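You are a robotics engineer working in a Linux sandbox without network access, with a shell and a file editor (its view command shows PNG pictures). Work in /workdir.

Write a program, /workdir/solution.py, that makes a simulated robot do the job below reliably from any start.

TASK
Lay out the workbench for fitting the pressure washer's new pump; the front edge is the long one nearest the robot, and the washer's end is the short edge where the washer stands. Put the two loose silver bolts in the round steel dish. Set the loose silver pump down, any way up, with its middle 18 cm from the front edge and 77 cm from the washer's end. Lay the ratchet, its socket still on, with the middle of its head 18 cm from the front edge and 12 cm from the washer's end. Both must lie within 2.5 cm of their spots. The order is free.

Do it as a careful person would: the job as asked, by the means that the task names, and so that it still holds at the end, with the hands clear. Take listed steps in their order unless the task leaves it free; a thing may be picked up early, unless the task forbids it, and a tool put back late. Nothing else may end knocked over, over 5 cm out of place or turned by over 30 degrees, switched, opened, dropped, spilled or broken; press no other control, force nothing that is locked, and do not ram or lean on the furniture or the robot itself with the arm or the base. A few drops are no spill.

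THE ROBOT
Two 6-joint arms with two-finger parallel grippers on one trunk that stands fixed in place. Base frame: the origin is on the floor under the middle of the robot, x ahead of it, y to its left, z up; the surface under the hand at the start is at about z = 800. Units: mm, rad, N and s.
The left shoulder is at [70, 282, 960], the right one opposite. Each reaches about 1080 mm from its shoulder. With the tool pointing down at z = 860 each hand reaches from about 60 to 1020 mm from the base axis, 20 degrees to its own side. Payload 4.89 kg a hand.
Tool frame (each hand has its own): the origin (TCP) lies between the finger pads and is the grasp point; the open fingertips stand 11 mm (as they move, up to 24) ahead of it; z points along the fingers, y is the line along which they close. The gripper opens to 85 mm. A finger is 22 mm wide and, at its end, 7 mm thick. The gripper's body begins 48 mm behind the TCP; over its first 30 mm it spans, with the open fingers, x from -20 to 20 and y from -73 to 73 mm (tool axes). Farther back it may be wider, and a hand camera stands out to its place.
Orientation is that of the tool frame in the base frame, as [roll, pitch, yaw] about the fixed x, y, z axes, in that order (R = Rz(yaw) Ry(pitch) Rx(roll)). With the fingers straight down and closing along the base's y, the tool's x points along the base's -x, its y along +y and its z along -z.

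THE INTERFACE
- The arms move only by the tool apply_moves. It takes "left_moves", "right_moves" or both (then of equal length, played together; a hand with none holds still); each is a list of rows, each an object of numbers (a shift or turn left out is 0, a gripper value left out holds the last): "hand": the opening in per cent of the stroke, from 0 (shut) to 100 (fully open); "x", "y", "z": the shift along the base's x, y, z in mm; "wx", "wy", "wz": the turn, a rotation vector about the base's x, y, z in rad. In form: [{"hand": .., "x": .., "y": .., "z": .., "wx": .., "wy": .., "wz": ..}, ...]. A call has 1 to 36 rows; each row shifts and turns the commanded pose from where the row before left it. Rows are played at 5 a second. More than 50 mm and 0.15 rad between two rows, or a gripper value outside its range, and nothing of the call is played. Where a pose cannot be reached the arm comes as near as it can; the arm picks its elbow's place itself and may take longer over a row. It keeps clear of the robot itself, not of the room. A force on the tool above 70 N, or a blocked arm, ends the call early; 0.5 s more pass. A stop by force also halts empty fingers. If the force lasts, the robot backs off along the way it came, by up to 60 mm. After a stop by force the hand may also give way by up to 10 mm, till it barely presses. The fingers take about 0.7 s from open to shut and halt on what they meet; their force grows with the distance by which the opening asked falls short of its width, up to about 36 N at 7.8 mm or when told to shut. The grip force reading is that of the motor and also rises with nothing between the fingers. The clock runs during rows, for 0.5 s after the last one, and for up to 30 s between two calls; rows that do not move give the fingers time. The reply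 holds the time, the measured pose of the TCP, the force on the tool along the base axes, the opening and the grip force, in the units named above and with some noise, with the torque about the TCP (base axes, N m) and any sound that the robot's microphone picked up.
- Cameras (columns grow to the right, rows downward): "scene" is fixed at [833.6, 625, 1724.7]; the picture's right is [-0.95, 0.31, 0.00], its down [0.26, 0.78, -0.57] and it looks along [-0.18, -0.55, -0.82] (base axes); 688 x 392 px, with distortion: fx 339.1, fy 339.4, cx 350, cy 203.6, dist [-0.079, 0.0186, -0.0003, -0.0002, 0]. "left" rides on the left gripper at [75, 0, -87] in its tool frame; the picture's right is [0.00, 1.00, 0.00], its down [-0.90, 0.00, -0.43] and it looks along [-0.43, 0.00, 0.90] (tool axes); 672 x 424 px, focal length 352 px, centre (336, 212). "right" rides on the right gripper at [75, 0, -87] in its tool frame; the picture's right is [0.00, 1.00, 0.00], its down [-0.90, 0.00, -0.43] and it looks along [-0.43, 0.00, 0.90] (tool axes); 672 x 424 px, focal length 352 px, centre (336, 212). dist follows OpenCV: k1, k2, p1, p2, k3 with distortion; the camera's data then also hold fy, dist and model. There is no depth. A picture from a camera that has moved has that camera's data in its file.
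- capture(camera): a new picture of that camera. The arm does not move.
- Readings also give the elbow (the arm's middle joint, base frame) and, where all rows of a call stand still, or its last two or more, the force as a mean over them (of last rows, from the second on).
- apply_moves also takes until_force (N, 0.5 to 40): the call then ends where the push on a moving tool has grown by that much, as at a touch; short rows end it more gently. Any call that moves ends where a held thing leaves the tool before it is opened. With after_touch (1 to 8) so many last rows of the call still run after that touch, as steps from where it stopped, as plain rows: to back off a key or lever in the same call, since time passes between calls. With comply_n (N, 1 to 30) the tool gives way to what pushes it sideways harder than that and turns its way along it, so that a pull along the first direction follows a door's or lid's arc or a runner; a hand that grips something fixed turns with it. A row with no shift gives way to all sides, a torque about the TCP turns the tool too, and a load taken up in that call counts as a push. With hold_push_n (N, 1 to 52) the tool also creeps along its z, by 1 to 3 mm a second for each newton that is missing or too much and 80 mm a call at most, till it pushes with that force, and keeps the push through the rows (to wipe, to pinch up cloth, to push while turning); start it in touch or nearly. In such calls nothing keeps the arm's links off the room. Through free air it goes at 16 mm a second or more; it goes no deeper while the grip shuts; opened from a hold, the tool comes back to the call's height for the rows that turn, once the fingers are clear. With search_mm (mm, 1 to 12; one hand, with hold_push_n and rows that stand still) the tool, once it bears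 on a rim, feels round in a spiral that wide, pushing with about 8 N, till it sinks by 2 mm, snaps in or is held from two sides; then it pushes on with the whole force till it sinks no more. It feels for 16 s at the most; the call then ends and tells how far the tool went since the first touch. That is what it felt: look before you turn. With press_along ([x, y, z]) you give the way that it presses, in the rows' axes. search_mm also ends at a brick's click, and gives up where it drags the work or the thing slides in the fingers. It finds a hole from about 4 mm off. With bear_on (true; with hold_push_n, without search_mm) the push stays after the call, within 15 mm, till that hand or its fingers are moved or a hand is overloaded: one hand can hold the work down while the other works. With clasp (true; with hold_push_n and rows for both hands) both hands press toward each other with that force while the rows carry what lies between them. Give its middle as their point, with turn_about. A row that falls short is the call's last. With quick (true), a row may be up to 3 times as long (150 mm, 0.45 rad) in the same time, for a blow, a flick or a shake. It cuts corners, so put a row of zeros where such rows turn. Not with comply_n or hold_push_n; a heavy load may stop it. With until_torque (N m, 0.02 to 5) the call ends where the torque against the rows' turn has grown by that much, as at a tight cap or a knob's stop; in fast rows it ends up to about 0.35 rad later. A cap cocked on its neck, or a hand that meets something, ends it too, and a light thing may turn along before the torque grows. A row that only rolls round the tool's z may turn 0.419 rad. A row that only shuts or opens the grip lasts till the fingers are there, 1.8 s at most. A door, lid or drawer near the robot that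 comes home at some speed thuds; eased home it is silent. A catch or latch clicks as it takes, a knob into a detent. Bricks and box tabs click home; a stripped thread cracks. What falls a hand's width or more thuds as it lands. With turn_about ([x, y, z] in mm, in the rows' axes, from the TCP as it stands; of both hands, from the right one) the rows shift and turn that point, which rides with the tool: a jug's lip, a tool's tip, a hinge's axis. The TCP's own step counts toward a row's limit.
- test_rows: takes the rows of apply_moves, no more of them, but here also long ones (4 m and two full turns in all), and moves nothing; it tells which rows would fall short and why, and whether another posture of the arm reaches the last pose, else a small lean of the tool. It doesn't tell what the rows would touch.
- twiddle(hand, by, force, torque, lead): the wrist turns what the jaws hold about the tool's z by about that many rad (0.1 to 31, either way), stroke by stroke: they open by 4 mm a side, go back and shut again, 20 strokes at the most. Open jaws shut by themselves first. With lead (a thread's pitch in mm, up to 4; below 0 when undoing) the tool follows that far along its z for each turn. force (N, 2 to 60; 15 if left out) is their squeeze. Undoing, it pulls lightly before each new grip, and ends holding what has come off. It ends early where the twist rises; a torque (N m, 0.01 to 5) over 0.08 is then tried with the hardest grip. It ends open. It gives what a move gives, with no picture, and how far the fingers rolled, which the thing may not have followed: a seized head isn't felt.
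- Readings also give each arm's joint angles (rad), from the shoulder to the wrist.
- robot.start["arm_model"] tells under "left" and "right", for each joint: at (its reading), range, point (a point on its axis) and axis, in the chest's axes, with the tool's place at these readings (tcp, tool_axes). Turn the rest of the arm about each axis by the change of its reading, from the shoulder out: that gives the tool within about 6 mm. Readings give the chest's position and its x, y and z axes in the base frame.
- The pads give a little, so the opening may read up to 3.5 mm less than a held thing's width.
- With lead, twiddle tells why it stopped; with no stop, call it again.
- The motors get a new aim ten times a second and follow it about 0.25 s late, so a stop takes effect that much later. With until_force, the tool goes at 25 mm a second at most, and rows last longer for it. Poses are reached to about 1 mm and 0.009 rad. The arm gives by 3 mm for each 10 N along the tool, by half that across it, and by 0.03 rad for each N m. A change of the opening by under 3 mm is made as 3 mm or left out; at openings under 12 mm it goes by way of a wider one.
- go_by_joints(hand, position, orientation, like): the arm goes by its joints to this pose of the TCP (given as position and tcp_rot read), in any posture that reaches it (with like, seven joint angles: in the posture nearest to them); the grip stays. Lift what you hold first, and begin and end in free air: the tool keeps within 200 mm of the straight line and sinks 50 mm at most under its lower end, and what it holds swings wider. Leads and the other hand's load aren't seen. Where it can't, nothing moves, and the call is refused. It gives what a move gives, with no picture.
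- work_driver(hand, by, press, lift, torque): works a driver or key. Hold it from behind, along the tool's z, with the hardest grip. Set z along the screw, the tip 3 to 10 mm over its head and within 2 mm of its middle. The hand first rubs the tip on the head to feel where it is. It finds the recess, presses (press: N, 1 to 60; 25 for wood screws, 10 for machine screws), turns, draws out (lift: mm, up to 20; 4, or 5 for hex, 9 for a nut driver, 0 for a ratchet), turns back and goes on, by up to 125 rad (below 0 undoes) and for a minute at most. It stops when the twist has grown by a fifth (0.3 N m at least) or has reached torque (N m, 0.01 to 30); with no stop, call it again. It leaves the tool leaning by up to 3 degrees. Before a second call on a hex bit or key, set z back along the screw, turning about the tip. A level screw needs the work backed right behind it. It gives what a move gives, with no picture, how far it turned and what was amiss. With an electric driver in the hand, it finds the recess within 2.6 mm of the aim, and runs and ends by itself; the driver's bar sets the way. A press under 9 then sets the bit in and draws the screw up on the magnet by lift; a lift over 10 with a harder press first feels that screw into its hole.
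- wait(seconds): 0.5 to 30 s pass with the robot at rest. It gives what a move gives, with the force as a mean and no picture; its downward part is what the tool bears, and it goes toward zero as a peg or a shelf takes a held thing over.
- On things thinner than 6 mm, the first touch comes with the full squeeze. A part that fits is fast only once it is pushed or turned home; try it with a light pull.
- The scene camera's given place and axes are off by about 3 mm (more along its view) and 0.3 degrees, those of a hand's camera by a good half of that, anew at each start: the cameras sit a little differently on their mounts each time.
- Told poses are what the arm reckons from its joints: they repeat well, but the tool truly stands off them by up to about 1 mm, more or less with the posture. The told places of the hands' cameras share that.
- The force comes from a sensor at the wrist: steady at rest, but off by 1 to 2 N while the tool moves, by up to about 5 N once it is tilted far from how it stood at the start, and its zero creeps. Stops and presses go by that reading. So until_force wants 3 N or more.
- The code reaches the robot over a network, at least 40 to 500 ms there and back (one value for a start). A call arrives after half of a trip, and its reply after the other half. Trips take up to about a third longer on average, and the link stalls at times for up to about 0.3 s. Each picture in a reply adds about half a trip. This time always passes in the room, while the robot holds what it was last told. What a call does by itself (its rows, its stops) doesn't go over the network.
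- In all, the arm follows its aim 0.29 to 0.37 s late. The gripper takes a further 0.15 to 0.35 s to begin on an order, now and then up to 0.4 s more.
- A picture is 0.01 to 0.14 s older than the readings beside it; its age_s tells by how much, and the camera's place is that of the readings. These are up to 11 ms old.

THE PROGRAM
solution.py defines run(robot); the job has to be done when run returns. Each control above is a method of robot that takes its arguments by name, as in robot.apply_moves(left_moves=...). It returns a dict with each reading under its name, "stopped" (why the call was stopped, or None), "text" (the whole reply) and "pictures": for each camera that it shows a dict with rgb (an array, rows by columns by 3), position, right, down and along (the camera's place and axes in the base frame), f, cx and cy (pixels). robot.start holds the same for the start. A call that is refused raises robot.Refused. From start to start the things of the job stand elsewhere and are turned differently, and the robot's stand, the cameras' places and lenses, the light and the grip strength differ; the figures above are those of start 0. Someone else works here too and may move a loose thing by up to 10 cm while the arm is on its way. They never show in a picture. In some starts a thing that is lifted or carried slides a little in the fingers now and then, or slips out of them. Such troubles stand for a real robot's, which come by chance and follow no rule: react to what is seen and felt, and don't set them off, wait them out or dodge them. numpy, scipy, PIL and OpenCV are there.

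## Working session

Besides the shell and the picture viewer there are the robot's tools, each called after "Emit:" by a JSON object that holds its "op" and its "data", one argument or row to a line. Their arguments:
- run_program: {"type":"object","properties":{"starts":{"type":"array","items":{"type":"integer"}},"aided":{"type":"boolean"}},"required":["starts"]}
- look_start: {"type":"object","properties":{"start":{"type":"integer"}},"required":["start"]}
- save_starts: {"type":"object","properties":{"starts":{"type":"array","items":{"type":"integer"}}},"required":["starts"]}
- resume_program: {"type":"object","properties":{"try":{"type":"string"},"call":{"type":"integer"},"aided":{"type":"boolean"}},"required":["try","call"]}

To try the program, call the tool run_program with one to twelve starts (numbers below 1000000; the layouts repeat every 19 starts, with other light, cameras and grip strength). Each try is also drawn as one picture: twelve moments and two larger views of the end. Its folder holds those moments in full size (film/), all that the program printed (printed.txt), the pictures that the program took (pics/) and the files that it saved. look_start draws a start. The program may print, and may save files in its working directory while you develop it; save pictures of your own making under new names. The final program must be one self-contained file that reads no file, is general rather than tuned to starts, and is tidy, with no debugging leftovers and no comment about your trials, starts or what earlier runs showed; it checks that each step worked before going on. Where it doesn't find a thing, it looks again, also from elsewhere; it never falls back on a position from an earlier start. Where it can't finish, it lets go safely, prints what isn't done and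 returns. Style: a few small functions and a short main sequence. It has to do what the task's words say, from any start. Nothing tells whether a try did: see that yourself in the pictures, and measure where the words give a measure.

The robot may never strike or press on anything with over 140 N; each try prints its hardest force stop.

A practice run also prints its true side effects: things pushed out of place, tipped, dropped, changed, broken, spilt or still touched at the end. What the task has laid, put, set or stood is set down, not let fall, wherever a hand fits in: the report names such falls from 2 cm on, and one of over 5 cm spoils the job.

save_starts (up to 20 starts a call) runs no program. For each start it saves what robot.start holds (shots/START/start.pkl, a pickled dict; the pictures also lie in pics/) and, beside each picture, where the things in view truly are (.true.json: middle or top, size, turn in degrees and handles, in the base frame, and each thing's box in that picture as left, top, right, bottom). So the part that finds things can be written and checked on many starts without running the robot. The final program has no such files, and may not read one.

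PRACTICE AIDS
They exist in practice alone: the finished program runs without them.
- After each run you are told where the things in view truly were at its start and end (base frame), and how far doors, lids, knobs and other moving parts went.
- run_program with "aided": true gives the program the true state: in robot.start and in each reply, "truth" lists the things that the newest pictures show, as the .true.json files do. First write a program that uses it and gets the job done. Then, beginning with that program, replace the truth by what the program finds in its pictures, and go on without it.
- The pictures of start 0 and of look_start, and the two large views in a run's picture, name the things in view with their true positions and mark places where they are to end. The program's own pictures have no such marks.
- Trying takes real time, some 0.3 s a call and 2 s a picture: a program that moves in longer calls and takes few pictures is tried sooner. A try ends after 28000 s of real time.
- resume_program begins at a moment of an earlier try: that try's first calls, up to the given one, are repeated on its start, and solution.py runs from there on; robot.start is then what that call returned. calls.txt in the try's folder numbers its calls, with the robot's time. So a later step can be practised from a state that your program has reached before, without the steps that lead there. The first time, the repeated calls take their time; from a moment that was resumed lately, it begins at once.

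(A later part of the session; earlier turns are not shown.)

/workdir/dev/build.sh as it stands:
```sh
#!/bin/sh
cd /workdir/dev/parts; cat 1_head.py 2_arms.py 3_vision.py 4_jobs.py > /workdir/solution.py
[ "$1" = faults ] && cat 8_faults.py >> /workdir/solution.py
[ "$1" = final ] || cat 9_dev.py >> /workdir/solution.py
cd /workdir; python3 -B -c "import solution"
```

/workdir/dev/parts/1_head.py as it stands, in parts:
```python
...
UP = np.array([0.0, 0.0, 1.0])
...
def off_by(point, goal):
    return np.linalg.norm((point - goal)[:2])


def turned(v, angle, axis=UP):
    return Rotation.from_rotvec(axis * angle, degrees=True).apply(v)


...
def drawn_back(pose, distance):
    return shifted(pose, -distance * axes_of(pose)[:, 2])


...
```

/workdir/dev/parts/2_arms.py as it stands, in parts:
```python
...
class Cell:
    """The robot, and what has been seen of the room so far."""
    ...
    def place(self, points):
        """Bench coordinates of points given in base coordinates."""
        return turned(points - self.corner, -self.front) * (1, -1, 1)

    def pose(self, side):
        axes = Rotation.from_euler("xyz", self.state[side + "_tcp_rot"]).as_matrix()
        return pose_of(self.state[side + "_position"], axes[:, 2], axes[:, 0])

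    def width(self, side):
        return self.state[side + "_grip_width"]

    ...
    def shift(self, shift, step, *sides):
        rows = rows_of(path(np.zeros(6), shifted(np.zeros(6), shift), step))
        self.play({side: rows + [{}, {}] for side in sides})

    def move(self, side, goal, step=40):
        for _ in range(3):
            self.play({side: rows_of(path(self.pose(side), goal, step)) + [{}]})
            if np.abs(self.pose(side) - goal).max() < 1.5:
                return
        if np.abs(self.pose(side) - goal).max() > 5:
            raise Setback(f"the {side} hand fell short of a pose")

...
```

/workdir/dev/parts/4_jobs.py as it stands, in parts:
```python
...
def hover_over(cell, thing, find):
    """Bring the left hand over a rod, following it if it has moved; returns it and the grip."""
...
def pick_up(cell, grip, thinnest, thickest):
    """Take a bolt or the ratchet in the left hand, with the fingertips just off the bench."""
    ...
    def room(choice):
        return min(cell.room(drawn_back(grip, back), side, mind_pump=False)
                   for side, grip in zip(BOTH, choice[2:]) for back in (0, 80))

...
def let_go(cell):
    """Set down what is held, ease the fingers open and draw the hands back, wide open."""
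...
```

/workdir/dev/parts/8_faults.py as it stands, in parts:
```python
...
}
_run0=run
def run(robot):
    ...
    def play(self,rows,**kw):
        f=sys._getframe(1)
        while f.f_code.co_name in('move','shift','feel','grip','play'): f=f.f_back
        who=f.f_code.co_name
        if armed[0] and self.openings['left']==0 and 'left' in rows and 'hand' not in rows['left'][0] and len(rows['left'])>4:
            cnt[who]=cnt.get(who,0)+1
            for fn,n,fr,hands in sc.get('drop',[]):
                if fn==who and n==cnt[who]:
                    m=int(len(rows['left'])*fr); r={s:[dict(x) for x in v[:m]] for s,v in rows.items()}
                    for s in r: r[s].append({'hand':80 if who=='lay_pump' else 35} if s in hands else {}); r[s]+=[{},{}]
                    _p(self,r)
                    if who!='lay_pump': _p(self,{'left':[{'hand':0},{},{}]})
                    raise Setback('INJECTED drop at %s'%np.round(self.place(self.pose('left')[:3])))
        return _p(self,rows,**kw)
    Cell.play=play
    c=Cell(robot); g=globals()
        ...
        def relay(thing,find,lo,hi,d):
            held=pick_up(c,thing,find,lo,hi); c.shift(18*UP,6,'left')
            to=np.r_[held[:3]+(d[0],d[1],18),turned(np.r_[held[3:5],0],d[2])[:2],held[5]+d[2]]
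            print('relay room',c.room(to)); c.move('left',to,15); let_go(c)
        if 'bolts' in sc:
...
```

```bash
cd /workdir; grep -n -E "take_pump|lay_pump|set_down|let_go" runs/016_start8/log.txt | head -30 | cut -c1-250
```

```text
5:  15.2 move   take_pump     r [ 632.3 -208.5 1036.2    2.9    0.5  237.3] F[0.5 0.6 0. ] T[-0.08  0.09 -0.01] w85.2 
7:  20.5 move   take_pump     l [ 621.2  -60.2 1012.1    4.6  -18.5  131.5] F[0.1 0.5 0.4] T[-0.06  0.01  0.01] w85.2 
8:  22.4 grip   take_pump     l [ 621.2  -60.2 1012.2    4.6  -18.5  131.5] F[0.2 0.1 0.6] T[0.   0.03 0.01] w70.5 | r [ 632.4 -208.4 1036.1    2.9    0.5  237.3] F[0.1 0.6 0.2] T[-0.07  0.04  0.  ] w69.9 
9:  26.5 feel   take_pump     l [627.9 -85.8 936.1   4.6 -18.8 131.9] F[0.3 0.2 0.6] T[0.   0.03 0.01] w70.5 
10:  30.7 feel   take_pump     r [ 635.9 -206.2  956.3    2.9    0.5  237.3] F[-0.3  0.   0.1] T[ 0.01 -0.03  0.  ] w69.9 
11:  32.8 grip   take_pump     l [626.9 -86.3 936.3   4.6 -18.8 131.7] F[-2.  -1.3  0.5] T[ 0.07 -0.14  0.02] w36.0 | r [ 636.1 -206.3  956.4    3.4    0.4  237.3] F[2.1 2.  2. ] T[ 0.1   0.12 -0.02] w36.4 
12:  35.9 shift  lay_pump      l [628.1 -84.7 947.4   3.8 -18.4 132.2] F[ -1.3   3.9 -13.1] T[0.13 0.23 0.11] w35.6 | r [ 635.2 -208.3  968.     2.4    0.2  237.2] F[  1.2  -3.4 -11.5] T[-0.02  0.38 -0.19] w34.8 
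13:  40.7 shift  lay_pump      l [ 615.8 -225.5  952.     3.9  -18.5  132.2] F[  0.    5.6 -12.7] T[0.07 0.33 0.1 ] w35.6 | r [ 623.1 -349.6  972.1    2.4    0.2  237.4] F[  0.4  -4.8 -11.7] T[-0.08  0.37 -0.05] w34.8 
14:  42.2 shift  set_down      l [ 616.1 -225.7  950.1    3.9  -18.5  132.2] F[  0.1   5.5 -12.8] T[0.18 0.25 0.17] w35.6 | r [ 623.4 -349.6  969.6    2.4    0.2  237.3] F[  0.1  -5.1 -10.4] T[-0.02  0.39 -0.1 ] w34.8 
15:  43.8 shift  set_down      l [ 615.6 -225.9  947.2    3.9  -18.5  132.1] F[ -0.8   5.5 -11.4] T[0.04 0.38 0.02] w35.6 | r [ 622.7 -349.9  967.1    2.4    0.2  237.3] F[  1.6  -4.8 -12.6] T[-0.11  0.33 -0.12] w34.8 
16:  45.3 shift  set_down      l [ 615.9 -225.6  944.8    4.   -18.5  132.2] F[ -0.2   5.6 -12.6] T[0.09 0.24 0.09] w35.6 | r [ 623.3 -349.7  964.4    2.4    0.2  237.3] F[  0.8  -5.3 -11.5] T[-0.02  0.45 -0.1 ] w34.8 
17:  46.8 shift  set_down      l [ 615.9 -225.6  944.5    4.   -18.6  132.1] F[ -0.7   6.4 -10.3] T[0.03 0.25 0.11] w35.6 | r [ 623.2 -349.7  964.3    2.5    0.2  237.2] F[-1.  -5.4 -5.6] T[-0.01  0.38 -0.09] w34.8 
18:  48.4 shift  set_down      l [ 615.5 -225.4  944.     4.1  -18.8  132.1] F[-1.8  7.2 -6.3] T[0.04 0.34 0.03] w35.6 | r [ 623.  -349.3  964.1    2.8    0.2  237.2] F[-0.6 -4.  -3.2] T[-0.05  0.15 -0.07] w34.8 
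19:  49.9 shift  set_down      l [ 615.4 -224.8  943.4    4.2  -19.   132.2] F[-1.3  8.5 -3.4] T[-0.04  0.37  0.05] w35.6 | r [ 622.9 -348.5  964.2    2.8    0.2  237.5] F[-2.3 -4.1  1. ] T[-0.1   0.15  0.01] w34.8 
20:  51.8 grip   let_go        l [ 616.1 -227.1  939.2    4.5  -18.9  132.1] F[ 0.4 -0.2  0.3] T[0.04 0.04 0.  ] w69.9 | r [ 623.4 -348.1  959.2    3.2    0.6  237.5] F[0.3 0.3 0.2] T[-0.04  0.06  0.  ] w70.9 
21:  53.4 shift  let_go        l [ 615.9 -227.4  942.1    4.5  -18.9  132.1] F[ 0.7 -0.7  1. ] T[ 0.14  0.11 -0.02] w69.9 | r [ 623.6 -348.2  962.6    3.2    0.6  237.5] F[ 0.   0.3 -0.1] T[-0.06  0.01 -0.01] w70.9 
22:  55.5 move   let_go        l [ 610.1 -202.9 1012.8    4.5  -18.9  132.1] F[ 0.6 -0.3  0.4] T[ 0.05  0.07 -0.01] w69.9 
23:  57.6 move   let_go        r [ 619.2 -348.3 1037.7    3.2    0.6  237.5] F[ 0.   0.6 -0.1] T[-0.1   0.01 -0.01] w70.9 
24:  59.4 grip   let_go        l [ 610.  -203.  1012.7    4.5  -18.9  132.1] F[ 0.5 -0.1  0.2] T[ 0.01  0.07 -0.01] w85.2 | r [ 619.3 -348.3 1037.6    3.2    0.6  237.5] F[ 0.3  0.7 -0.2] T[-0.11  0.04 -0.02] w85.2 
43: 123.1 feel   set_down      l [597.6  69.9 842.7  11.1  -9.4 144.1] F[0.3 0.5 2. ] T[-0.05  0.02  0.  ] w7.5 stopped in row 20 (left hand): the force
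44: 124.8 grip   let_go        l [597.6  69.9 842.7  11.1  -9.4 144.1] F[0.2 0.5 1.5] T[-0.05  0.06  0.  ] w21.6 
45: 126.4 shift  let_go        l [597.2  70.3 845.4  11.1  -9.4 144.1] F[-0.1 -0.1  0.7] T[ 0.02 -0.01  0.01] w21.6 
46: 128.5 move   let_go        l [582.8  82.5 918.   11.2  -9.5 144.1] F[0.3 0.7 0.8] T[-0.09  0.05 -0.03] w21.6 
47: 130.7 grip   let_go        l [582.8  82.5 918.   11.2  -9.5 144.1] F[0.6 0.4 1. ] T[-0.05  0.09 -0.03] w85.2 
64: 182.8 feel   set_down      l [634.   94.8 840.3   1.5  -4.6 114.1] F[-0.1 -0.5  1.8] T[ 0.04 -0.03  0.02] w7.5 stopped in row 19 (left hand): the force
65: 184.6 grip   let_go        l [634.   94.8 840.3   1.5  -4.6 114.1] F[ 0.2 -0.4  0.3] T[0.05 0.03 0.01] w21.2 
66: 186.1 shift  let_go        l [633.9  94.9 843.    1.5  -4.6 114.1] F[0.1 0.5 0.2] T[-0.07  0.01  0.  ] w21.2 
67: 188.2 move   let_go        l [632.4 100.9 917.4   1.5  -4.6 114.1] F[0.1 0.6 0.1] T[-0.09  0.01 -0.01] w21.2 
68: 190.3 grip   let_go        l [632.4 100.9 917.4   1.5  -4.6 114.1] F[-0.1  0.2 -0.1] T[-0.03 -0.03 -0.01] w84.8 
82: 248.2 feel   set_down      l [703.  394.  833.4  -2.1 -25.  209.7] F[-0.5 -0.6 -2.6] T[ 0.13 -0.12  0.05] w12.3 stopped in row 11 (left hand): the force
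```

View /workdir/runs/016_start8/film.png

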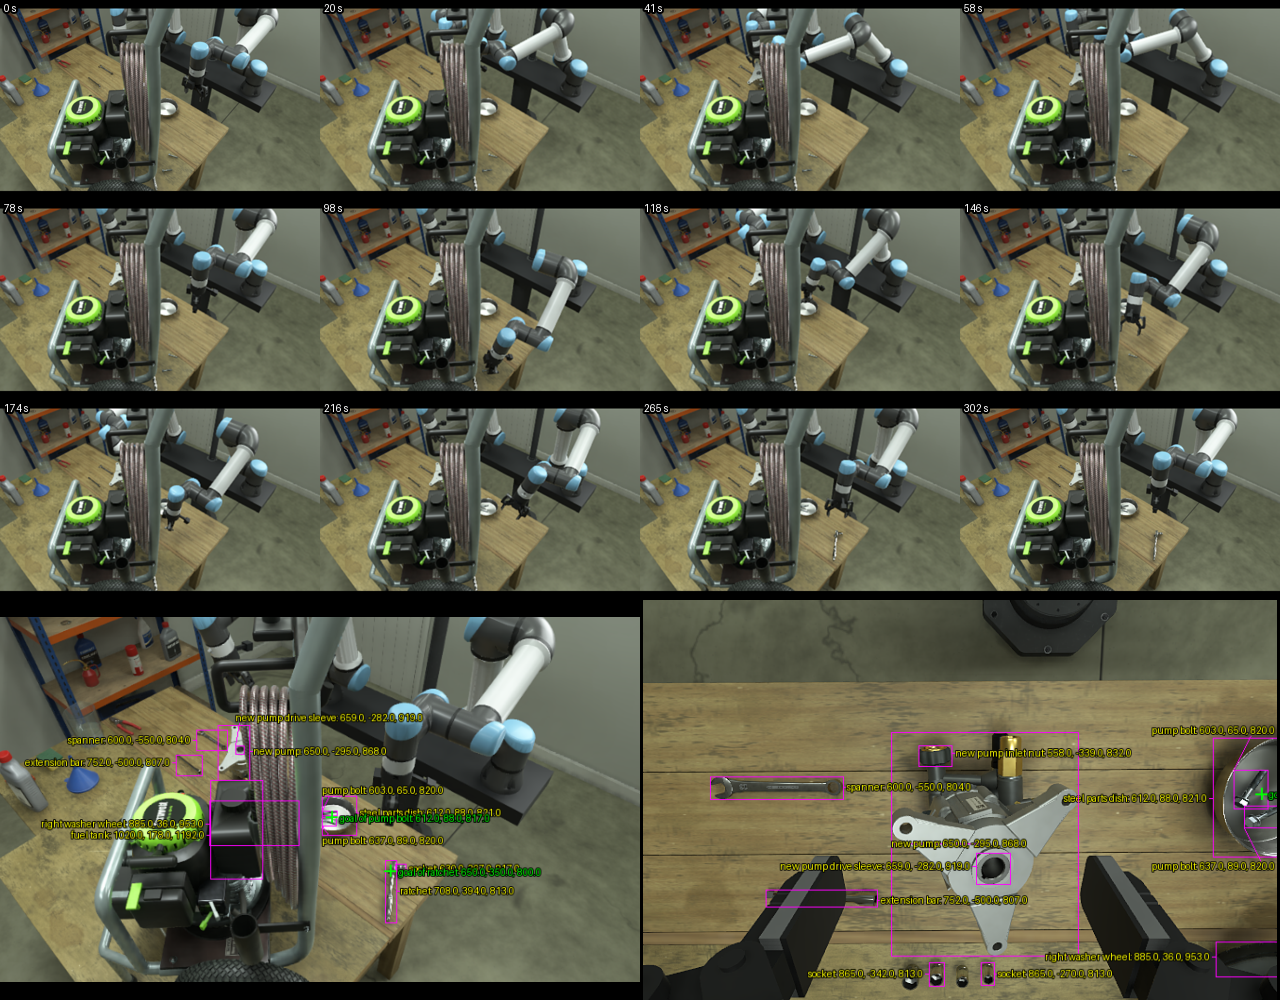

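```bash
cd /workdir; python3 - <<'E'
p='dev/parts/8_faults.py'; s=open(p).read()
a=s.index('SCEN={'); b=s.index('_run0=run')
s=s[:a]+'''SCEN={
1:dict(dropat=[100]),
7:dict(dropat=[72]),
2:dict(dropat=[45,130]),
8:dict(ratchet=(-70,50,15)),
4:dict(ratchet=(60,50,-15)),
9:dict(bolts=[(80,30,40),(-70,-60,-50)]),
12:dict(pump=(70,0,-20),dish=(0,100)),
14:dict(pump=(0,-80,35),dish=(70,0)),
}
'''+s[b:]
s=s.replace("""        return _p(self,rows,**kw)
    Cell.play=play""","""        if armed[0] and sc.get('dropat') and who=='carry_over_dish' and 'left' in rows and self.width('left')>3:
            p=self.pose('left')[:3]+np.cumsum([[r.get(a,0) for a in 'xyz'] for r in rows['left']],axis=0)
            near=np.flatnonzero([off_by(q,self.dish)<sc['dropat'][0] for q in p])
            if len(near):
                D=sc['dropat'].pop(0); m=near[0]; head=[dict(x) for x in rows['left'][:m+1]]; last=dict(head[-1])
                d0=off_by(p[m-1],self.dish); d1=off_by(p[m],self.dish); fr=float(np.clip((d0-D)/(d0-d1),0,1))
                head[-1]={k:v*fr for k,v in last.items()}
                _p(self,{'left':head+[{'hand':35},{},{}]}); print('INJECTED drop',off_by(self.pose('left')[:3],self.dish),np.round(self.place(self.pose('left')[:3])))
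                rows={'left':[{'hand':0},{},{},{k:v*(1-fr) for k,v in last.items()}]+rows['left'][m+1:]}
        return _p(self,rows,**kw)
    Cell.play=play""")
s=s.replace("""            held=pick_up(c,thing,find,lo,hi); c.shift(18*UP,6,'left')
            to=np.r_[held[:3]+(d[0],d[1],18),turned(np.r_[held[3:5],0],d[2])[:2],held[5]+d[2]]
            print('relay room',c.room(to)); c.move('left',to,15); let_go(c)""","""            _,grip=hover_over(c,thing,find); held=pick_up(c,grip,lo,hi); c.shift(18*UP,6,'left')
            for fr in (1,.8,.6,.4,.2,0):
                to=np.r_[held[:3]+(fr*d[0],fr*d[1],18),turned(np.r_[held[3:5],0],fr*d[2])[:2],held[5]+fr*d[2]]
                if min(c.room(to),c.room(drawn_back(to,75)))>3: break
            print('relay room',c.room(to),fr); c.move('left',to,15); let_go(c)""")
open(p,'w').write(s)
E
dev/build.sh faults
```

```text
(no output)
```

Emit:
{"op": "run_program", "data": {
  "starts": [1,7,2,8,4,9,12,14],
  "aided": true
}}

```text
start 1: the program ran to its end; ended at 449 s after 168 calls; force stops 0; side effects: none; picture: runs/017_start1/film.png
truly, at the start (base frame, mm): pump bolt middle [845.0, 287.0, 806.0], turned -138.0 degrees; steel parts dish middle [590.0, 46.0, 821.0], turned -12.0 degrees; pump bolt middle [932.0, 317.0, 806.0], turned 30.0 degrees; new pump middle [559.0, -144.0, 868.0], turned -83.0 degrees; workbench top [882.0, -324.0, 800.0], turned -90.0 degrees; ratchet middle [990.0, 274.0, 813.0], turned -126.0 degrees; new pump drive sleeve middle [568.0, -131.0, 919.0], turned to 35.0 degrees (shut 0.0, open 360.0); new pump inlet nut middle [467.0, -187.0, 832.0], turned to 16.9 degrees (shut 0.0, open 360.0); new pump soap barb middle [524.0, -68.0, 852.0], slid to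 0.0 (shut 0.0, open 0.0); hose coupler middle [943.0, 246.0, 1169.0], turned -135.0 degrees; socket middle [865.0, -320.0, 813.0], turned -115.0 degrees; right washer wheel middle [885.0, -14.0, 953.0], turned to 0.0 degrees (shut 0.0, open 360.0); socket middle [869.0, -356.0, 813.0], turned -95.0 degrees; socket middle [865.0, -392.0, 813.0], turned -75.0 degrees
truly, at the end (base frame, mm): pump bolt middle [567.0, 26.0, 820.0], turned -136.0 degrees; steel parts dish middle [587.0, 41.0, 821.0], turned -13.0 degrees; pump bolt middle [599.0, 57.0, 820.0], turned -122.0 degrees; new pump middle [644.0, -351.0, 869.0], turned -86.0 degrees; workbench top [882.0, -324.0, 800.0], turned -90.0 degrees; ratchet middle [714.0, 340.0, 813.0], turned -155.0 degrees; new pump drive sleeve middle [647.0, -343.0, 921.0], turned to 35.0 degrees (shut 0.0, open 360.0); ratchet reverse lever middle [665.0, 301.0, 817.0], turned to -25.0 degrees (shut -25.0, open 25.0); socket middle [633.0, 321.0, 817.0], turned -155.0 degrees; hose coupler middle [943.0, 246.0, 1169.0], turned -135.0 degrees; new pump inlet nut middle [556.0, -390.0, 820.0], turned to 18.0 degrees (shut 0.0, open 360.0); right washer wheel middle [885.0, -14.0, 953.0], turned to 0.0 degrees (shut 0.0, open 360.0); extension bar middle [752.0, -550.0, 807.0], turned 2.0 degrees; fuel tank middle [1020.0, 128.0, 1192.0], slid to -0.0 (shut 0.0, open 0.0); spanner middle [600.0, -600.0, 804.0], turned -90.0 degrees; old pump inlet nut middle [1016.0, 153.0, 876.0], turned to -0.0 degrees (shut 0.0, open 360.0)
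truly, parts that move: new pump drive sleeve turns from 0 (shut) to 360 (open) degrees: 35 at the start, 35 to 35 on the way, 35 at the end; new pump inlet nut turns from 0 (shut) to 360 (open) degrees: 16.9 at the start, 16.9 to 18 on the way, 18 at the end; new pump soap barb slides from 0 (shut) to 0 (open) mm: 0 at the start, 0 to 0 on the way, 0 at the end; right washer wheel turns from 0 (shut) to 360 (open) degrees: 0 at the start, 0 to 0 on the way, 0 at the end; fuel tank slides from 0 (shut) to 0 (open) mm: -0 at the start, -0 to -0 on the way, -0 at the end; old pump inlet nut turns from 0 (shut) to 360 (open) degrees: -0 at the start, -0 to -0 on the way, -0 at the end; left washer wheel turns from 0 (shut) to 360 (open) degrees: 0 at the start, 0 to 0 on the way, 0 at the end; ratchet reverse lever turns from -25 (shut) to 25 (open) degrees: -25 at the start, -25 to -25 on the way, -25 at the end
layout 1 {'dropat': [100]}
INJECTED drop 100.21613839180489 [198. 314.  83.]
dish_bolts: the bolt has left the hand
dish_bolts: a finger met something above the bench
The workbench is laid out.

start 7: the program ran to its end; ended at 382 s after 157 calls; force stops 0; side effects: none; picture: runs/017_start7/film.png
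truly, at the start (base frame, mm): pump bolt middle [845.0, 287.0, 806.0], turned -138.0 degrees; steel parts dish middle [595.0, 18.0, 821.0], turned -109.0 degrees; pump bolt middle [932.0, 317.0, 806.0], turned 30.0 degrees; new pump middle [593.0, -195.0, 869.0], turned -86.0 degrees; workbench top [882.0, -324.0, 800.0], turned -90.0 degrees; ratchet middle [990.0, 274.0, 813.0], turned -126.0 degrees; new pump drive sleeve middle [596.0, -186.0, 921.0], turned to 35.0 degrees (shut 0.0, open 360.0); new pump inlet nut middle [505.0, -233.0, 820.0], turned to 18.8 degrees (shut 0.0, open 360.0); right washer wheel middle [885.0, -14.0, 953.0], turned to 0.0 degrees (shut 0.0, open 360.0); socket middle [865.0, -320.0, 813.0], turned -115.0 degrees; socket middle [869.0, -356.0, 813.0], turned -95.0 degrees; socket middle [865.0, -392.0, 813.0], turned -75.0 degrees; extension bar middle [752.0, -550.0, 807.0], turned 2.0 degrees; hose coupler middle [943.0, 246.0, 1169.0], turned -135.0 degrees
truly, at the end (base frame, mm): pump bolt middle [563.0, 57.0, 820.0], turned -136.0 degrees; steel parts dish middle [582.0, 74.0, 821.0], turned -104.0 degrees; pump bolt middle [589.0, 98.0, 820.0], turned 72.0 degrees; new pump middle [653.0, -348.0, 868.0], turned -83.0 degrees; workbench top [882.0, -324.0, 800.0], turned -90.0 degrees; ratchet middle [714.0, 340.0, 813.0], turned -154.0 degrees; new pump drive sleeve middle [662.0, -335.0, 919.0], turned to 35.0 degrees (shut 0.0, open 360.0); ratchet reverse lever middle [666.0, 300.0, 817.0], turned to -25.0 degrees (shut -25.0, open 25.0); socket middle [634.0, 320.0, 817.0], turned -154.0 degrees; hose coupler middle [943.0, 246.0, 1169.0], turned -135.0 degrees; new pump inlet nut middle [561.0, -392.0, 832.0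], turned to 30.6 degrees (shut 0.0, open 360.0); right washer wheel middle [885.0, -14.0, 953.0], turned to 0.0 degrees (shut 0.0, open 360.0); fuel tank middle [1020.0, 128.0, 1192.0], slid to -0.0 (shut 0.0, open 0.0); extension bar middle [752.0, -550.0, 807.0], turned 2.0 degrees; spanner middle [600.0, -600.0, 804.0], turned -90.0 degrees; old pump inlet nut middle [1016.0, 153.0, 876.0], turned to -0.0 degrees (shut 0.0, open 360.0)
truly, parts that move: new pump drive sleeve turns from 0 (shut) to 360 (open) degrees: 35 at the start, 35 to 35 on the way, 35 at the end; new pump inlet nut turns from 0 (shut) to 360 (open) degrees: 18.8 at the start, 18.8 to 30.6 on the way, 30.6 at the end; right washer wheel turns from 0 (shut) to 360 (open) degrees: 0 at the start, 0 to 0 on the way, 0 at the end; fuel tank slides from 0 (shut) to 0 (open) mm: -0 at the start, -0 to -0 on the way, -0 at the end; old pump inlet nut turns from 0 (shut) to 360 (open) degrees: -0 at the start, -0 to -0 on the way, -0 at the end; new pump soap barb slides from 0 (shut) to 0 (open) mm: 0 at the start, 0 to 0 on the way, 0 at the end; left washer wheel turns from 0 (shut) to 360 (open) degrees: 0 at the start, 0 to 0 on the way, 0 at the end; ratchet reverse lever turns from -25 (shut) to 25 (open) degrees: -25 at the start, -25 to -25 on the way, -25 at the end
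layout 7 {'dropat': [72]}
INJECTED drop 71.71354621327968 [180. 356.  83.]
dish_bolts: the bolt has left the hand
The workbench is laid out.

start 2: the program ran to its end; ended at 372 s after 154 calls; force stops 0; side effects: pump bolt was let fall 4 cm into its place; picture: runs/017_start2/film.png
truly, at the start (base frame, mm): pump bolt middle [845.0, 287.0, 806.0], turned -138.0 degrees; steel parts dish middle [567.0, 72.0, 821.0], turned -28.0 degrees; pump bolt middle [932.0, 317.0, 806.0], turned 30.0 degrees; new pump middle [591.0, -219.0, 869.0], turned -86.0 degrees; workbench top [882.0, -324.0, 800.0], turned -90.0 degrees; ratchet middle [990.0, 274.0, 813.0], turned -126.0 degrees; new pump drive sleeve middle [595.0, -210.0, 921.0], turned to 35.0 degrees (shut 0.0, open 360.0); new pump inlet nut middle [503.0, -257.0, 820.0], turned to 18.7 degrees (shut 0.0, open 360.0); hose coupler middle [943.0, 246.0, 1169.0], turned -135.0 degrees; right washer wheel middle [885.0, -14.0, 953.0], turned to 0.0 degrees (shut 0.0, open 360.0); socket middle [865.0, -320.0, 813.0], turned -115.0 degrees
truly, at the end (base frame, mm): pump bolt middle [593.0, 89.0, 824.0], turned 53.0 degrees; steel parts dish middle [567.0, 72.0, 821.0], turned -28.0 degrees; new pump middle [655.0, -343.0, 868.0], turned -84.0 degrees; workbench top [882.0, -324.0, 800.0], turned -90.0 degrees; ratchet middle [707.0, 343.0, 813.0], turned -149.0 degrees; new pump drive sleeve middle [665.0, -330.0, 919.0], turned to 35.0 degrees (shut 0.0, open 360.0); ratchet reverse lever middle [663.0, 300.0, 817.0], turned to -25.0 degrees (shut -25.0, open 25.0); socket middle [629.0, 317.0, 817.0], turned -149.0 degrees; hose coupler middle [943.0, 246.0, 1169.0],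 turned -135.0 degrees; new pump inlet nut middle [563.0, -385.0, 832.0], turned to 31.6 degrees (shut 0.0, open 360.0); right washer wheel middle [885.0, -14.0, 953.0], turned to 0.0 degrees (shut 0.0, open 360.0); extension bar middle [752.0, -550.0, 807.0], turned 2.0 degrees; fuel tank middle [1020.0, 128.0, 1192.0], slid to -0.0 (shut 0.0, open 0.0); spanner middle [600.0, -600.0, 804.0], turned -90.0 degrees; old pump inlet nut middle [1016.0, 153.0, 876.0], turned to -0.0 degrees (shut 0.0, open 360.0); socket middle [865.0, -392.0, 813.0], turned -75.0 degrees
truly, parts that move: new pump drive sleeve turns from 0 (shut) to 360 (open) degrees: 35 at the start, 35 to 35 on the way, 35 at the end; new pump inlet nut turns from 0 (shut) to 360 (open) degrees: 18.7 at the start, 18.7 to 31.6 on the way, 31.6 at the end; right washer wheel turns from 0 (shut) to 360 (open) degrees: 0 at the start, 0 to 0 on the way, 0 at the end; fuel tank slides from 0 (shut) to 0 (open) mm: -0 at the start, -0 to -0 on the way, -0 at the end; old pump inlet nut turns from 0 (shut) to 360 (open) degrees: -0 at the start, -0 to -0 on the way, -0 at the end; new pump soap barb slides from 0 (shut) to 0 (open) mm: 0 at the start, 0 to 0 on the way, 0 at the end; left washer wheel turns from 0 (shut) to 360 (open) degrees: 0 at the start, 0 to 0 on the way, 0 at the end; choke lever turns from -25 (shut) to 25 (open) degrees: 25 at the start, 25 to 25 on the way, 25 at the end
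layout 2 {'dropat': [45, 130]}
INJECTED drop 44.396313408108796 [136. 327.  83.]
dish_bolts: the bolt has left the hand
INJECTED drop 129.82762171699912 [203. 271.  81.]
dish_bolts: the bolt has left the hand
The workbench is laid out.

start 8: the program ran to its end; ended at 419 s after 169 calls; force stops 0; side effects: none; picture: runs/017_start8/film.png
truly, at the start (base frame, mm): pump bolt middle [845.0, 337.0, 806.0], turned -138.0 degrees; steel parts dish middle [612.0, 88.0, 821.0], turned 89.0 degrees; pump bolt middle [932.0, 367.0, 806.0], turned 30.0 degrees; new pump middle [671.0, -156.0, 869.0], turned -86.0 degrees; workbench top [882.0, -274.0, 800.0], turned -90.0 degrees; ratchet middle [990.0, 324.0, 813.0], turned -126.0 degrees; new pump drive sleeve middle [675.0, -147.0, 921.0], turned to 35.0 degrees (shut 0.0, open 360.0); new pump inlet nut middle [583.0, -194.0, 820.0], turned to 18.7 degrees (shut 0.0, open 360.0); new pump soap barb middle [639.0, -79.0, 855.0], slid to 0.0 (shut 0.0, open 0.0); right washer wheel middle [885.0, 36.0, 953.0], turned to 0.0 degrees (shut 0.0, open 360.0); socket middle [865.0, -270.0, 813.0], turned -115.0 degrees; socket middle [869.0, -306.0, 813.0], turned -95.0 degrees; socket middle [865.0, -342.0, 813.0], turned -75.0 degrees; extension bar middle [752.0, -500.0, 807.0], turned 2.0 degrees; socket middle [928.0, 269.0, 817.0], turned -126.0 degrees; socket middle [869.0, -378.0, 813.0], turned -55.0 degrees
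truly, at the end (base frame, mm): pump bolt middle [598.0, 70.0, 820.0], turned -135.0 degrees; steel parts dish middle [612.0, 88.0, 821.0], turned 89.0 degrees; pump bolt middle [628.0, 99.0, 820.0], turned 34.0 degrees; new pump middle [652.0, -296.0, 868.0], turned -83.0 degrees; workbench top [882.0, -274.0, 800.0], turned -90.0 degrees; ratchet middle [709.0, 396.0, 812.0], turned -147.0 degrees; new pump drive sleeve middle [662.0, -283.0, 919.0], turned to 35.0 degrees (shut 0.0, open 360.0); ratchet reverse lever middle [665.0, 352.0, 821.0], turned to -25.0 degrees (shut -25.0, open 25.0); socket middle [631.0, 367.0, 813.0], turned -147.0 degrees; new pump inlet nut middle [561.0, -339.0, 832.0], turned to 18.7 degrees (shut 0.0, open 360.0); right washer wheel middle [885.0, 36.0, 953.0], turned to 0.0 degrees (shut 0.0, open 360.0); extension bar middle [752.0, -500.0, 807.0], turned 2.0 degrees; fuel tank middle [1020.0, 178.0, 1192.0], slid to -0.0 (shut 0.0, open 0.0); spanner middle [600.0, -550.0, 804.0], turned -90.0 degrees; socket middle [865.0, -342.0, 813.0], turned -75.0 degrees; socket middle [865.0, -270.0, 813.0], turned -115.0 degrees
truly, parts that move: new pump drive sleeve turns from 0 (shut) to 360 (open) degrees: 35 at the start, 35 to 35 on the way, 35 at the end; new pump inlet nut turns from 0 (shut) to 360 (open) degrees: 18.7 at the start, 18.7 to 18.7 on the way, 18.7 at the end; new pump soap barb slides from 0 (shut) to 0 (open) mm: 0 at the start, 0 to 0 on the way, 0 at the end; right washer wheel turns from 0 (shut) to 360 (open) degrees: 0 at the start, 0 to 0 on the way, 0 at the end; fuel tank slides from 0 (shut) to 0 (open) mm: -0 at the start, -0 to -0 on the way, -0 at the end; left washer wheel turns from 0 (shut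) to 360 (open) degrees: 0 at the start, 0 to 0 on the way, 0 at the end; choke lever turns from -25 (shut) to 25 (open) degrees: 25 at the start, 25 to 25 on the way, 25 at the end; fuel valve turns from -25 (shut) to 25 (open) degrees: -25 at the start, -25 to -25 on the way, -25 at the end
layout 8 {'ratchet': (-70, 50, 15)}
relay room 88.22330836646137 1
dish_bolts: no loose bolt was found
The workbench is laid out.

start 4: the program ran to its end; ended at 371 s after 146 calls; force stops 0; side effects: none; picture: runs/017_start4/film.png
truly, at the start (base frame, mm): pump bolt middle [845.0, 287.0, 806.0], turned -138.0 degrees; steel parts dish middle [577.0, 18.0, 821.0], turned -11.0 degrees; pump bolt middle [932.0, 317.0, 806.0], turned 30.0 degrees; new pump middle [596.0, -222.0, 869.0], turned -86.0 degrees; workbench top [882.0, -324.0, 800.0], turned -90.0 degrees; ratchet middle [990.0, 274.0, 813.0], turned -126.0 degrees; new pump drive sleeve middle [599.0, -213.0, 921.0], turned to 35.0 degrees (shut 0.0, open 360.0); new pump soap barb middle [564.0, -145.0, 855.0], slid to 0.0 (shut 0.0, open 0.0); new pump inlet nut middle [508.0, -260.0, 820.0], turned to 18.7 degrees (shut 0.0, open 360.0); hose coupler middle [943.0, 246.0, 1169.0], turned -135.0 degrees; right washer wheel middle [885.0, -14.0, 953.0], turned to 0.0 degrees (shut 0.0, open 360.0)
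truly, at the end (base frame, mm): pump bolt middle [595.0, 17.0, 820.0], turned -136.0 degrees; steel parts dish middle [577.0, 18.0, 821.0], turned -11.0 degrees; pump bolt middle [564.0, -2.0, 820.0], turned 34.0 degrees; new pump middle [645.0, -344.0, 869.0], turned -86.0 degrees; workbench top [882.0, -324.0, 800.0], turned -90.0 degrees; ratchet middle [705.0, 346.0, 813.0], turned -150.0 degrees; new pump drive sleeve middle [649.0, -335.0, 921.0], turned to 35.0 degrees (shut 0.0, open 360.0); ratchet reverse lever middle [660.0, 303.0, 817.0], turned to -25.0 degrees (shut -25.0, open 25.0); socket middle [626.0, 321.0, 817.0], turned -150.0 degrees; hose coupler middle [943.0, 246.0, 1169.0], turned -135.0 degrees; new pump inlet nut middle [557.0, -382.0, 820.0], turned to 30.9 degrees (shut 0.0, open 360.0); right washer wheel middle [885.0, -14.0, 953.0], turned to 0.0 degrees (shut 0.0, open 360.0); extension bar middle [752.0, -550.0, 807.0], turned 2.0 degrees; fuel tank middle [1020.0, 128.0, 1192.0], slid to -0.0 (shut 0.0, open 0.0); spanner middle [600.0, -600.0, 804.0], turned -90.0 degrees; socket middle [865.0, -320.0, 813.0], turned -115.0 degrees
truly, parts that move: new pump drive sleeve turns from 0 (shut) to 360 (open) degrees: 35 at the start, 35 to 35 on the way, 35 at the end; new pump soap barb slides from 0 (shut) to 0 (open) mm: 0 at the start, 0 to 0 on the way, 0 at the end; new pump inlet nut turns from 0 (shut) to 360 (open) degrees: 18.7 at the start, 18.7 to 30.9 on the way, 30.9 at the end; right washer wheel turns from 0 (shut) to 360 (open) degrees: 0 at the start, 0 to 0 on the way, 0 at the end; old pump inlet nut turns from 0 (shut) to 360 (open) degrees: -0 at the start, -0 to -0 on the way, -0 at the end; fuel tank slides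 from 0 (shut) to 0 (open) mm: -0 at the start, -0 to -0 on the way, -0 at the end; left washer wheel turns from 0 (shut) to 360 (open) degrees: 0 at the start, 0 to 0 on the way, 0 at the end; ratchet reverse lever turns from -25 (shut) to 25 (open) degrees: -25 at the start, -25 to -25 on the way, -25 at the end
layout 4 {'ratchet': (60, 50, -15)}
relay room 7.062646614593859 0.2
The workbench is laid out.

start 9: the program ran to its end; ended at 416 s after 161 calls; force stops 0; side effects: none; picture: runs/017_start9/film.png
truly, at the start (base frame, mm): pump bolt middle [845.0, 237.0, 806.0], turned -138.0 degrees; steel parts dish middle [562.0, 8.0, 821.0], turned 76.0 degrees; pump bolt middle [932.0, 267.0, 806.0], turned 30.0 degrees; new pump middle [584.0, -225.0, 869.0], turned -86.0 degrees; workbench top [882.0, -374.0, 800.0], turned -90.0 degrees; ratchet middle [990.0, 224.0, 813.0], turned -126.0 degrees; new pump drive sleeve middle [587.0, -216.0, 921.0], turned to 35.0 degrees (shut 0.0, open 360.0); new pump inlet nut middle [496.0, -263.0, 820.0], turned to 18.9 degrees (shut 0.0, open 360.0); new pump soap barb middle [552.0, -148.0, 855.0], slid to 0.0 (shut 0.0, open 0.0); hose coupler middle [943.0, 196.0, 1169.0], turned -135.0 degrees; socket middle [865.0, -370.0, 813.0], turned -115.0 degrees; spanner middle [600.0, -650.0, 804.0], turned -90.0 degrees; extension bar middle [752.0, -600.0, 807.0], turned 2.0 degrees; socket middle [869.0, -406.0, 813.0], turned -95.0 degrees; socket middle [865.0, -442.0, 813.0], turned -75.0 degrees
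truly, at the end (base frame, mm): pump bolt middle [543.0, 14.0, 820.0], turned -49.0 degrees; steel parts dish middle [562.0, 8.0, 821.0], turned 76.0 degrees; pump bolt middle [562.0, -18.0, 820.0], turned 68.0 degrees; new pump middle [650.0, -400.0, 868.0], turned -89.0 degrees; workbench top [882.0, -374.0, 800.0], turned -90.0 degrees; ratchet middle [722.0, 289.0, 813.0], turned -154.0 degrees; new pump drive sleeve middle [661.0, -389.0, 919.0], turned to 35.0 degrees (shut 0.0, open 360.0); ratchet reverse lever middle [674.0, 250.0, 817.0], turned to -25.0 degrees (shut -25.0, open 25.0); socket middle [642.0, 269.0, 817.0], turned -154.0 degrees; hose coupler middle [943.0, 196.0, 1169.0], turned -135.0 degrees; new pump inlet nut middle [554.0, -434.0, 832.0], turned to 32.0 degrees (shut 0.0, open 360.0); right washer wheel middle [885.0, -64.0, 953.0], turned to 0.0 degrees (shut 0.0, open 360.0); fuel tank middle [1020.0, 78.0, 1192.0], slid to -0.0 (shut 0.0, open 0.0); extension bar middle [752.0, -600.0, 807.0], turned 2.0 degrees; old pump inlet nut middle [1016.0, 103.0, 876.0], turned to -0.0 degrees (shut 0.0, open 360.0); spanner middle [600.0, -650.0, 804.0], turned -90.0 degrees
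truly, parts that move: new pump drive sleeve turns from 0 (shut) to 360 (open) degrees: 35 at the start, 35 to 35 on the way, 35 at the end; new pump inlet nut turns from 0 (shut) to 360 (open) degrees: 18.9 at the start, 18.9 to 32 on the way, 32 at the end; new pump soap barb slides from 0 (shut) to 0 (open) mm: 0 at the start, 0 to 0 on the way, 0 at the end; right washer wheel turns from 0 (shut) to 360 (open) degrees: 0 at the start, 0 to 0 on the way, 0 at the end; old pump inlet nut turns from 0 (shut) to 360 (open) degrees: -0 at the start, -0 to -0 on the way, -0 at the end; fuel tank slides from 0 (shut) to 0 (open) mm: -0 at the start, -0 to -0 on the way, -0 at the end; left washer wheel turns from 0 (shut) to 360 (open) degrees: 0 at the start, 0 to 0 on the way, 0 at the end; ratchet reverse lever turns from -25 (shut) to 25 (open) degrees: -25 at the start, -25 to -25 on the way, -25 at the end
layout 9 {'bolts': [(80, 30, 40), (-70, -60, -50)]}
relay room 5.330775020693146 0.8
relay room 43.84604428022496 1
The workbench is laid out.

start 12: the program crashed; ended at 67 s after 32 calls; force stops 0; side effects: none; picture: runs/017_start12/film.png
truly, at the start (base frame, mm): pump bolt middle [845.0, 287.0, 806.0], turned -138.0 degrees; steel parts dish middle [632.0, -7.0, 821.0], turned -86.0 degrees; pump bolt middle [932.0, 317.0, 806.0], turned 30.0 degrees; new pump middle [671.0, -206.0, 869.0], turned -86.0 degrees; workbench top [882.0, -324.0, 800.0], turned -90.0 degrees; ratchet middle [990.0, 274.0, 813.0], turned -126.0 degrees; new pump drive sleeve middle [675.0, -197.0, 921.0], turned to 35.0 degrees (shut 0.0, open 360.0); new pump soap barb middle [639.0, -129.0, 855.0], slid to 0.0 (shut 0.0, open 0.0); new pump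 inlet nut middle [583.0, -244.0, 820.0], turned to 18.7 degrees (shut 0.0, open 360.0); hose coupler middle [943.0, 246.0, 1169.0], turned -135.0 degrees; socket middle [928.0, 219.0, 817.0], turned -126.0 degrees; right washer wheel middle [885.0, -14.0, 953.0], turned to 0.0 degrees (shut 0.0, open 360.0); fuel tank middle [1020.0, 128.0, 1192.0], slid to -0.0 (shut 0.0, open 0.0); old pump inlet nut middle [1016.0, 153.0, 876.0], turned to -0.0 degrees (shut 0.0, open 360.0)
truly, at the end (base frame, mm): pump bolt middle [845.0, 287.0, 806.0], turned -138.0 degrees; steel parts dish middle [632.0, -7.0, 821.0], turned -86.0 degrees; pump bolt middle [932.0, 317.0, 806.0], turned 30.0 degrees; new pump middle [741.0, -204.0, 869.0], turned -104.0 degrees; workbench top [882.0, -324.0, 800.0], turned -90.0 degrees; ratchet middle [990.0, 274.0, 813.0], turned -126.0 degrees; new pump drive sleeve middle [747.0, -197.0, 922.0], turned to 35.0 degrees (shut 0.0, open 360.0); new pump soap barb middle [735.0, -121.0, 855.0], slid to 0.0 (shut 0.0, open 0.0); right washer wheel middle [885.0, -14.0, 953.0], turned to 0.0 degrees (shut 0.0, open 360.0); socket middle [865.0, -320.0, 813.0], turned -115.0 degrees; socket middle [869.0, -356.0, 813.0], turned -95.0 degrees; socket middle [869.0, -428.0, 813.0], turned -55.0 degrees; extension bar middle [752.0, -550.0, 807.0], turned 2.0 degrees; engine switch middle [1063.0, 0.0, 1220.0], turned to 0.0 degrees (shut 0.0, open 90.0); old pump inlet nut middle [1016.0, 153.0, 876.0], turned to -0.0 degrees (shut 0.0, open 360.0); fuel tank middle [1020.0, 128.0, 1192.0], slid to -0.0 (shut 0.0, open 0.0)
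truly, parts that move: new pump drive sleeve turns from 0 (shut) to 360 (open) degrees: 35 at the start, 35 to 35 on the way, 35 at the end; new pump soap barb slides from 0 (shut) to 0 (open) mm: 0 at the start, 0 to 0 on the way, 0 at the end; new pump inlet nut turns from 0 (shut) to 360 (open) degrees: 18.7 at the start, 18.7 to 32 on the way, 32 at the end; right washer wheel turns from 0 (shut) to 360 (open) degrees: 0 at the start, 0 to 0 on the way, 0 at the end; fuel tank slides from 0 (shut) to 0 (open) mm: -0 at the start, -0 to -0 on the way, -0 at the end; old pump inlet nut turns from 0 (shut) to 360 (open) degrees: -0 at the start, -0 to -0 on the way, -0 at the end; engine switch turns from 0 (shut) to 90 (open) degrees: 0 at the start, 0 to 0 on the way, 0 at the end
layout 12 {'pump': (70, 0, -20), 'dish': (0, 100)}
Traceback (most recent call last):
  File "solution.py", line 875, in run
    _run(robot)
    ~~~~^^^^^^^
  File "solution.py", line 828, in run
    c.play(rr); let_go(c); c.pump=c.pump._replace(middle=mid)
                ~~~~~~^^^
  File "solution.py", line 644, in let_go
    cell.move(side, drawn_back(cell.pose(side), 75), 20)
    ~~~~~~~~~^^^^^^^^^^^^^^^^^^^^^^^^^^^^^^^^^^^^^^^^^^^
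  File "solution.py", line 194, in move
    raise Setback(f"the {side} hand fell short of a pose")
<run_path>.Setback: the right hand fell short of a pose

start 14: the program crashed; ended at 101 s after 40 calls; force stops 0; side effects: parts dish was pushed out of place; parts dish is still touched; picture: runs/017_start14/film.png
truly, at the start (base frame, mm): pump bolt middle [845.0, 387.0, 806.0], turned -138.0 degrees; steel parts dish middle [623.0, 130.0, 821.0], turned 99.0 degrees; pump bolt middle [932.0, 417.0, 806.0], turned 30.0 degrees; new pump middle [595.0, -106.0, 869.0], turned -86.0 degrees; workbench top [882.0, -224.0, 800.0], turned -90.0 degrees; ratchet middle [990.0, 374.0, 813.0], turned -126.0 degrees; new pump drive sleeve middle [599.0, -97.0, 921.0], turned to 35.0 degrees (shut 0.0, open 360.0); new pump inlet nut middle [507.0, -144.0, 820.0], turned to 18.8 degrees (shut 0.0, open 360.0); socket middle [865.0, -220.0, 813.0], turned -115.0 degrees; socket middle [869.0, -256.0, 813.0], turned -95.0 degrees; socket middle [865.0, -292.0, 813.0], turned -75.0 degrees; extension bar middle [752.0, -450.0, 807.0], turned 2.0 degrees; spanner middle [600.0, -500.0, 804.0], turned -90.0 degrees; socket middle [869.0, -328.0, 813.0], turned -55.0 degrees; right washer wheel middle [885.0, 86.0, 953.0], turned to 0.0 degrees (shut 0.0, open 360.0); hose coupler middle [943.0, 346.0, 1169.0], turned -135.0 degrees
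truly, at the end (base frame, mm): pump bolt middle [845.0, 387.0, 806.0], turned -138.0 degrees; steel parts dish middle [643.0, 135.0, 837.0], turned 87.0 degrees; pump bolt middle [932.0, 417.0, 806.0], turned 30.0 degrees; new pump middle [594.0, -168.0, 868.0], turned -47.0 degrees; workbench top [882.0, -224.0, 800.0], turned -90.0 degrees; ratchet middle [990.0, 374.0, 813.0], turned -126.0 degrees; right washer wheel middle [885.0, 86.0, 953.0], turned to 0.0 degrees (shut 0.0, open 360.0); new pump drive sleeve middle [594.0, -152.0, 919.0], turned to 35.0 degrees (shut 0.0, open 360.0); socket middle [928.0, 319.0, 817.0], turned -126.0 degrees; new pump inlet nut middle [545.0, -257.0, 832.0], turned to 31.7 degrees (shut 0.0, open 360.0); new pump soap barb middle [521.0, -127.0, 852.0], slid to 0.0 (shut 0.0, open 0.0); old pump inlet nut middle [1016.0, 253.0, 876.0], turned to -0.0 degrees (shut 0.0, open 360.0); socket middle [865.0, -220.0, 813.0], turned -115.0 degrees; extension bar middle [752.0, -450.0, 807.0], turned 2.0 degrees; old pump middle [1093.0, 209.0, 937.0], turned -135.0 degrees; spanner middle [600.0, -500.0, 804.0], turned -90.0 degrees
truly, parts that move: new pump drive sleeve turns from 0 (shut) to 360 (open) degrees: 35 at the start, 35 to 35 on the way, 35 at the end; new pump inlet nut turns from 0 (shut) to 360 (open) degrees: 18.8 at the start, 18.8 to 31.7 on the way, 31.7 at the end; right washer wheel turns from 0 (shut) to 360 (open) degrees: 0 at the start, 0 to 0 on the way, 0 at the end; fuel tank slides from 0 (shut) to 0 (open) mm: -0 at the start, -0 to -0 on the way, -0 at the end; new pump soap barb slides from 0 (shut) to 0 (open) mm: 0 at the start, 0 to 0 on the way, 0 at the end; old pump inlet nut turns from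 0 (shut) to 360 (open) degrees: -0 at the start, -0 to -0 on the way, -0 at the end
layout 14 {'pump': (0, -80, 35), 'dish': (70, 0)}
Traceback (most recent call last):
  File "solution.py", line 875, in run
    _run(robot)
    ~~~~^^^^^^^
  File "solution.py", line 832, in run
    c.shift(d,6,'left'); c.grip(40,'left'); c.shift(80*UP,20,'left'); c.grip(85,'left')
    ~~~~~~~^^^^^^^^^^^^
  File "solution.py", line 186, in shift
    self.play({side: rows + [{}, {}] for side in sides})
    ~~~~~~~~~^^^^^^^^^^^^^^^^^^^^^^^^^^^^^^^^^^^^^^^^^^^
  File "solution.py", line 807, in play
    return _p(self,rows,**kw)
  File "solution.py", line 867, in play
    try: return _play(self,rows,**kw)
                ~~~~~^^^^^^^^^^^^^^^^
  File "solution.py", line 175, in play
    raise Setback(stopped)
<run_path>.Setback: stopped in row 5 (left hand): the held thing left the tool; the commanded pose is now the measured one
```

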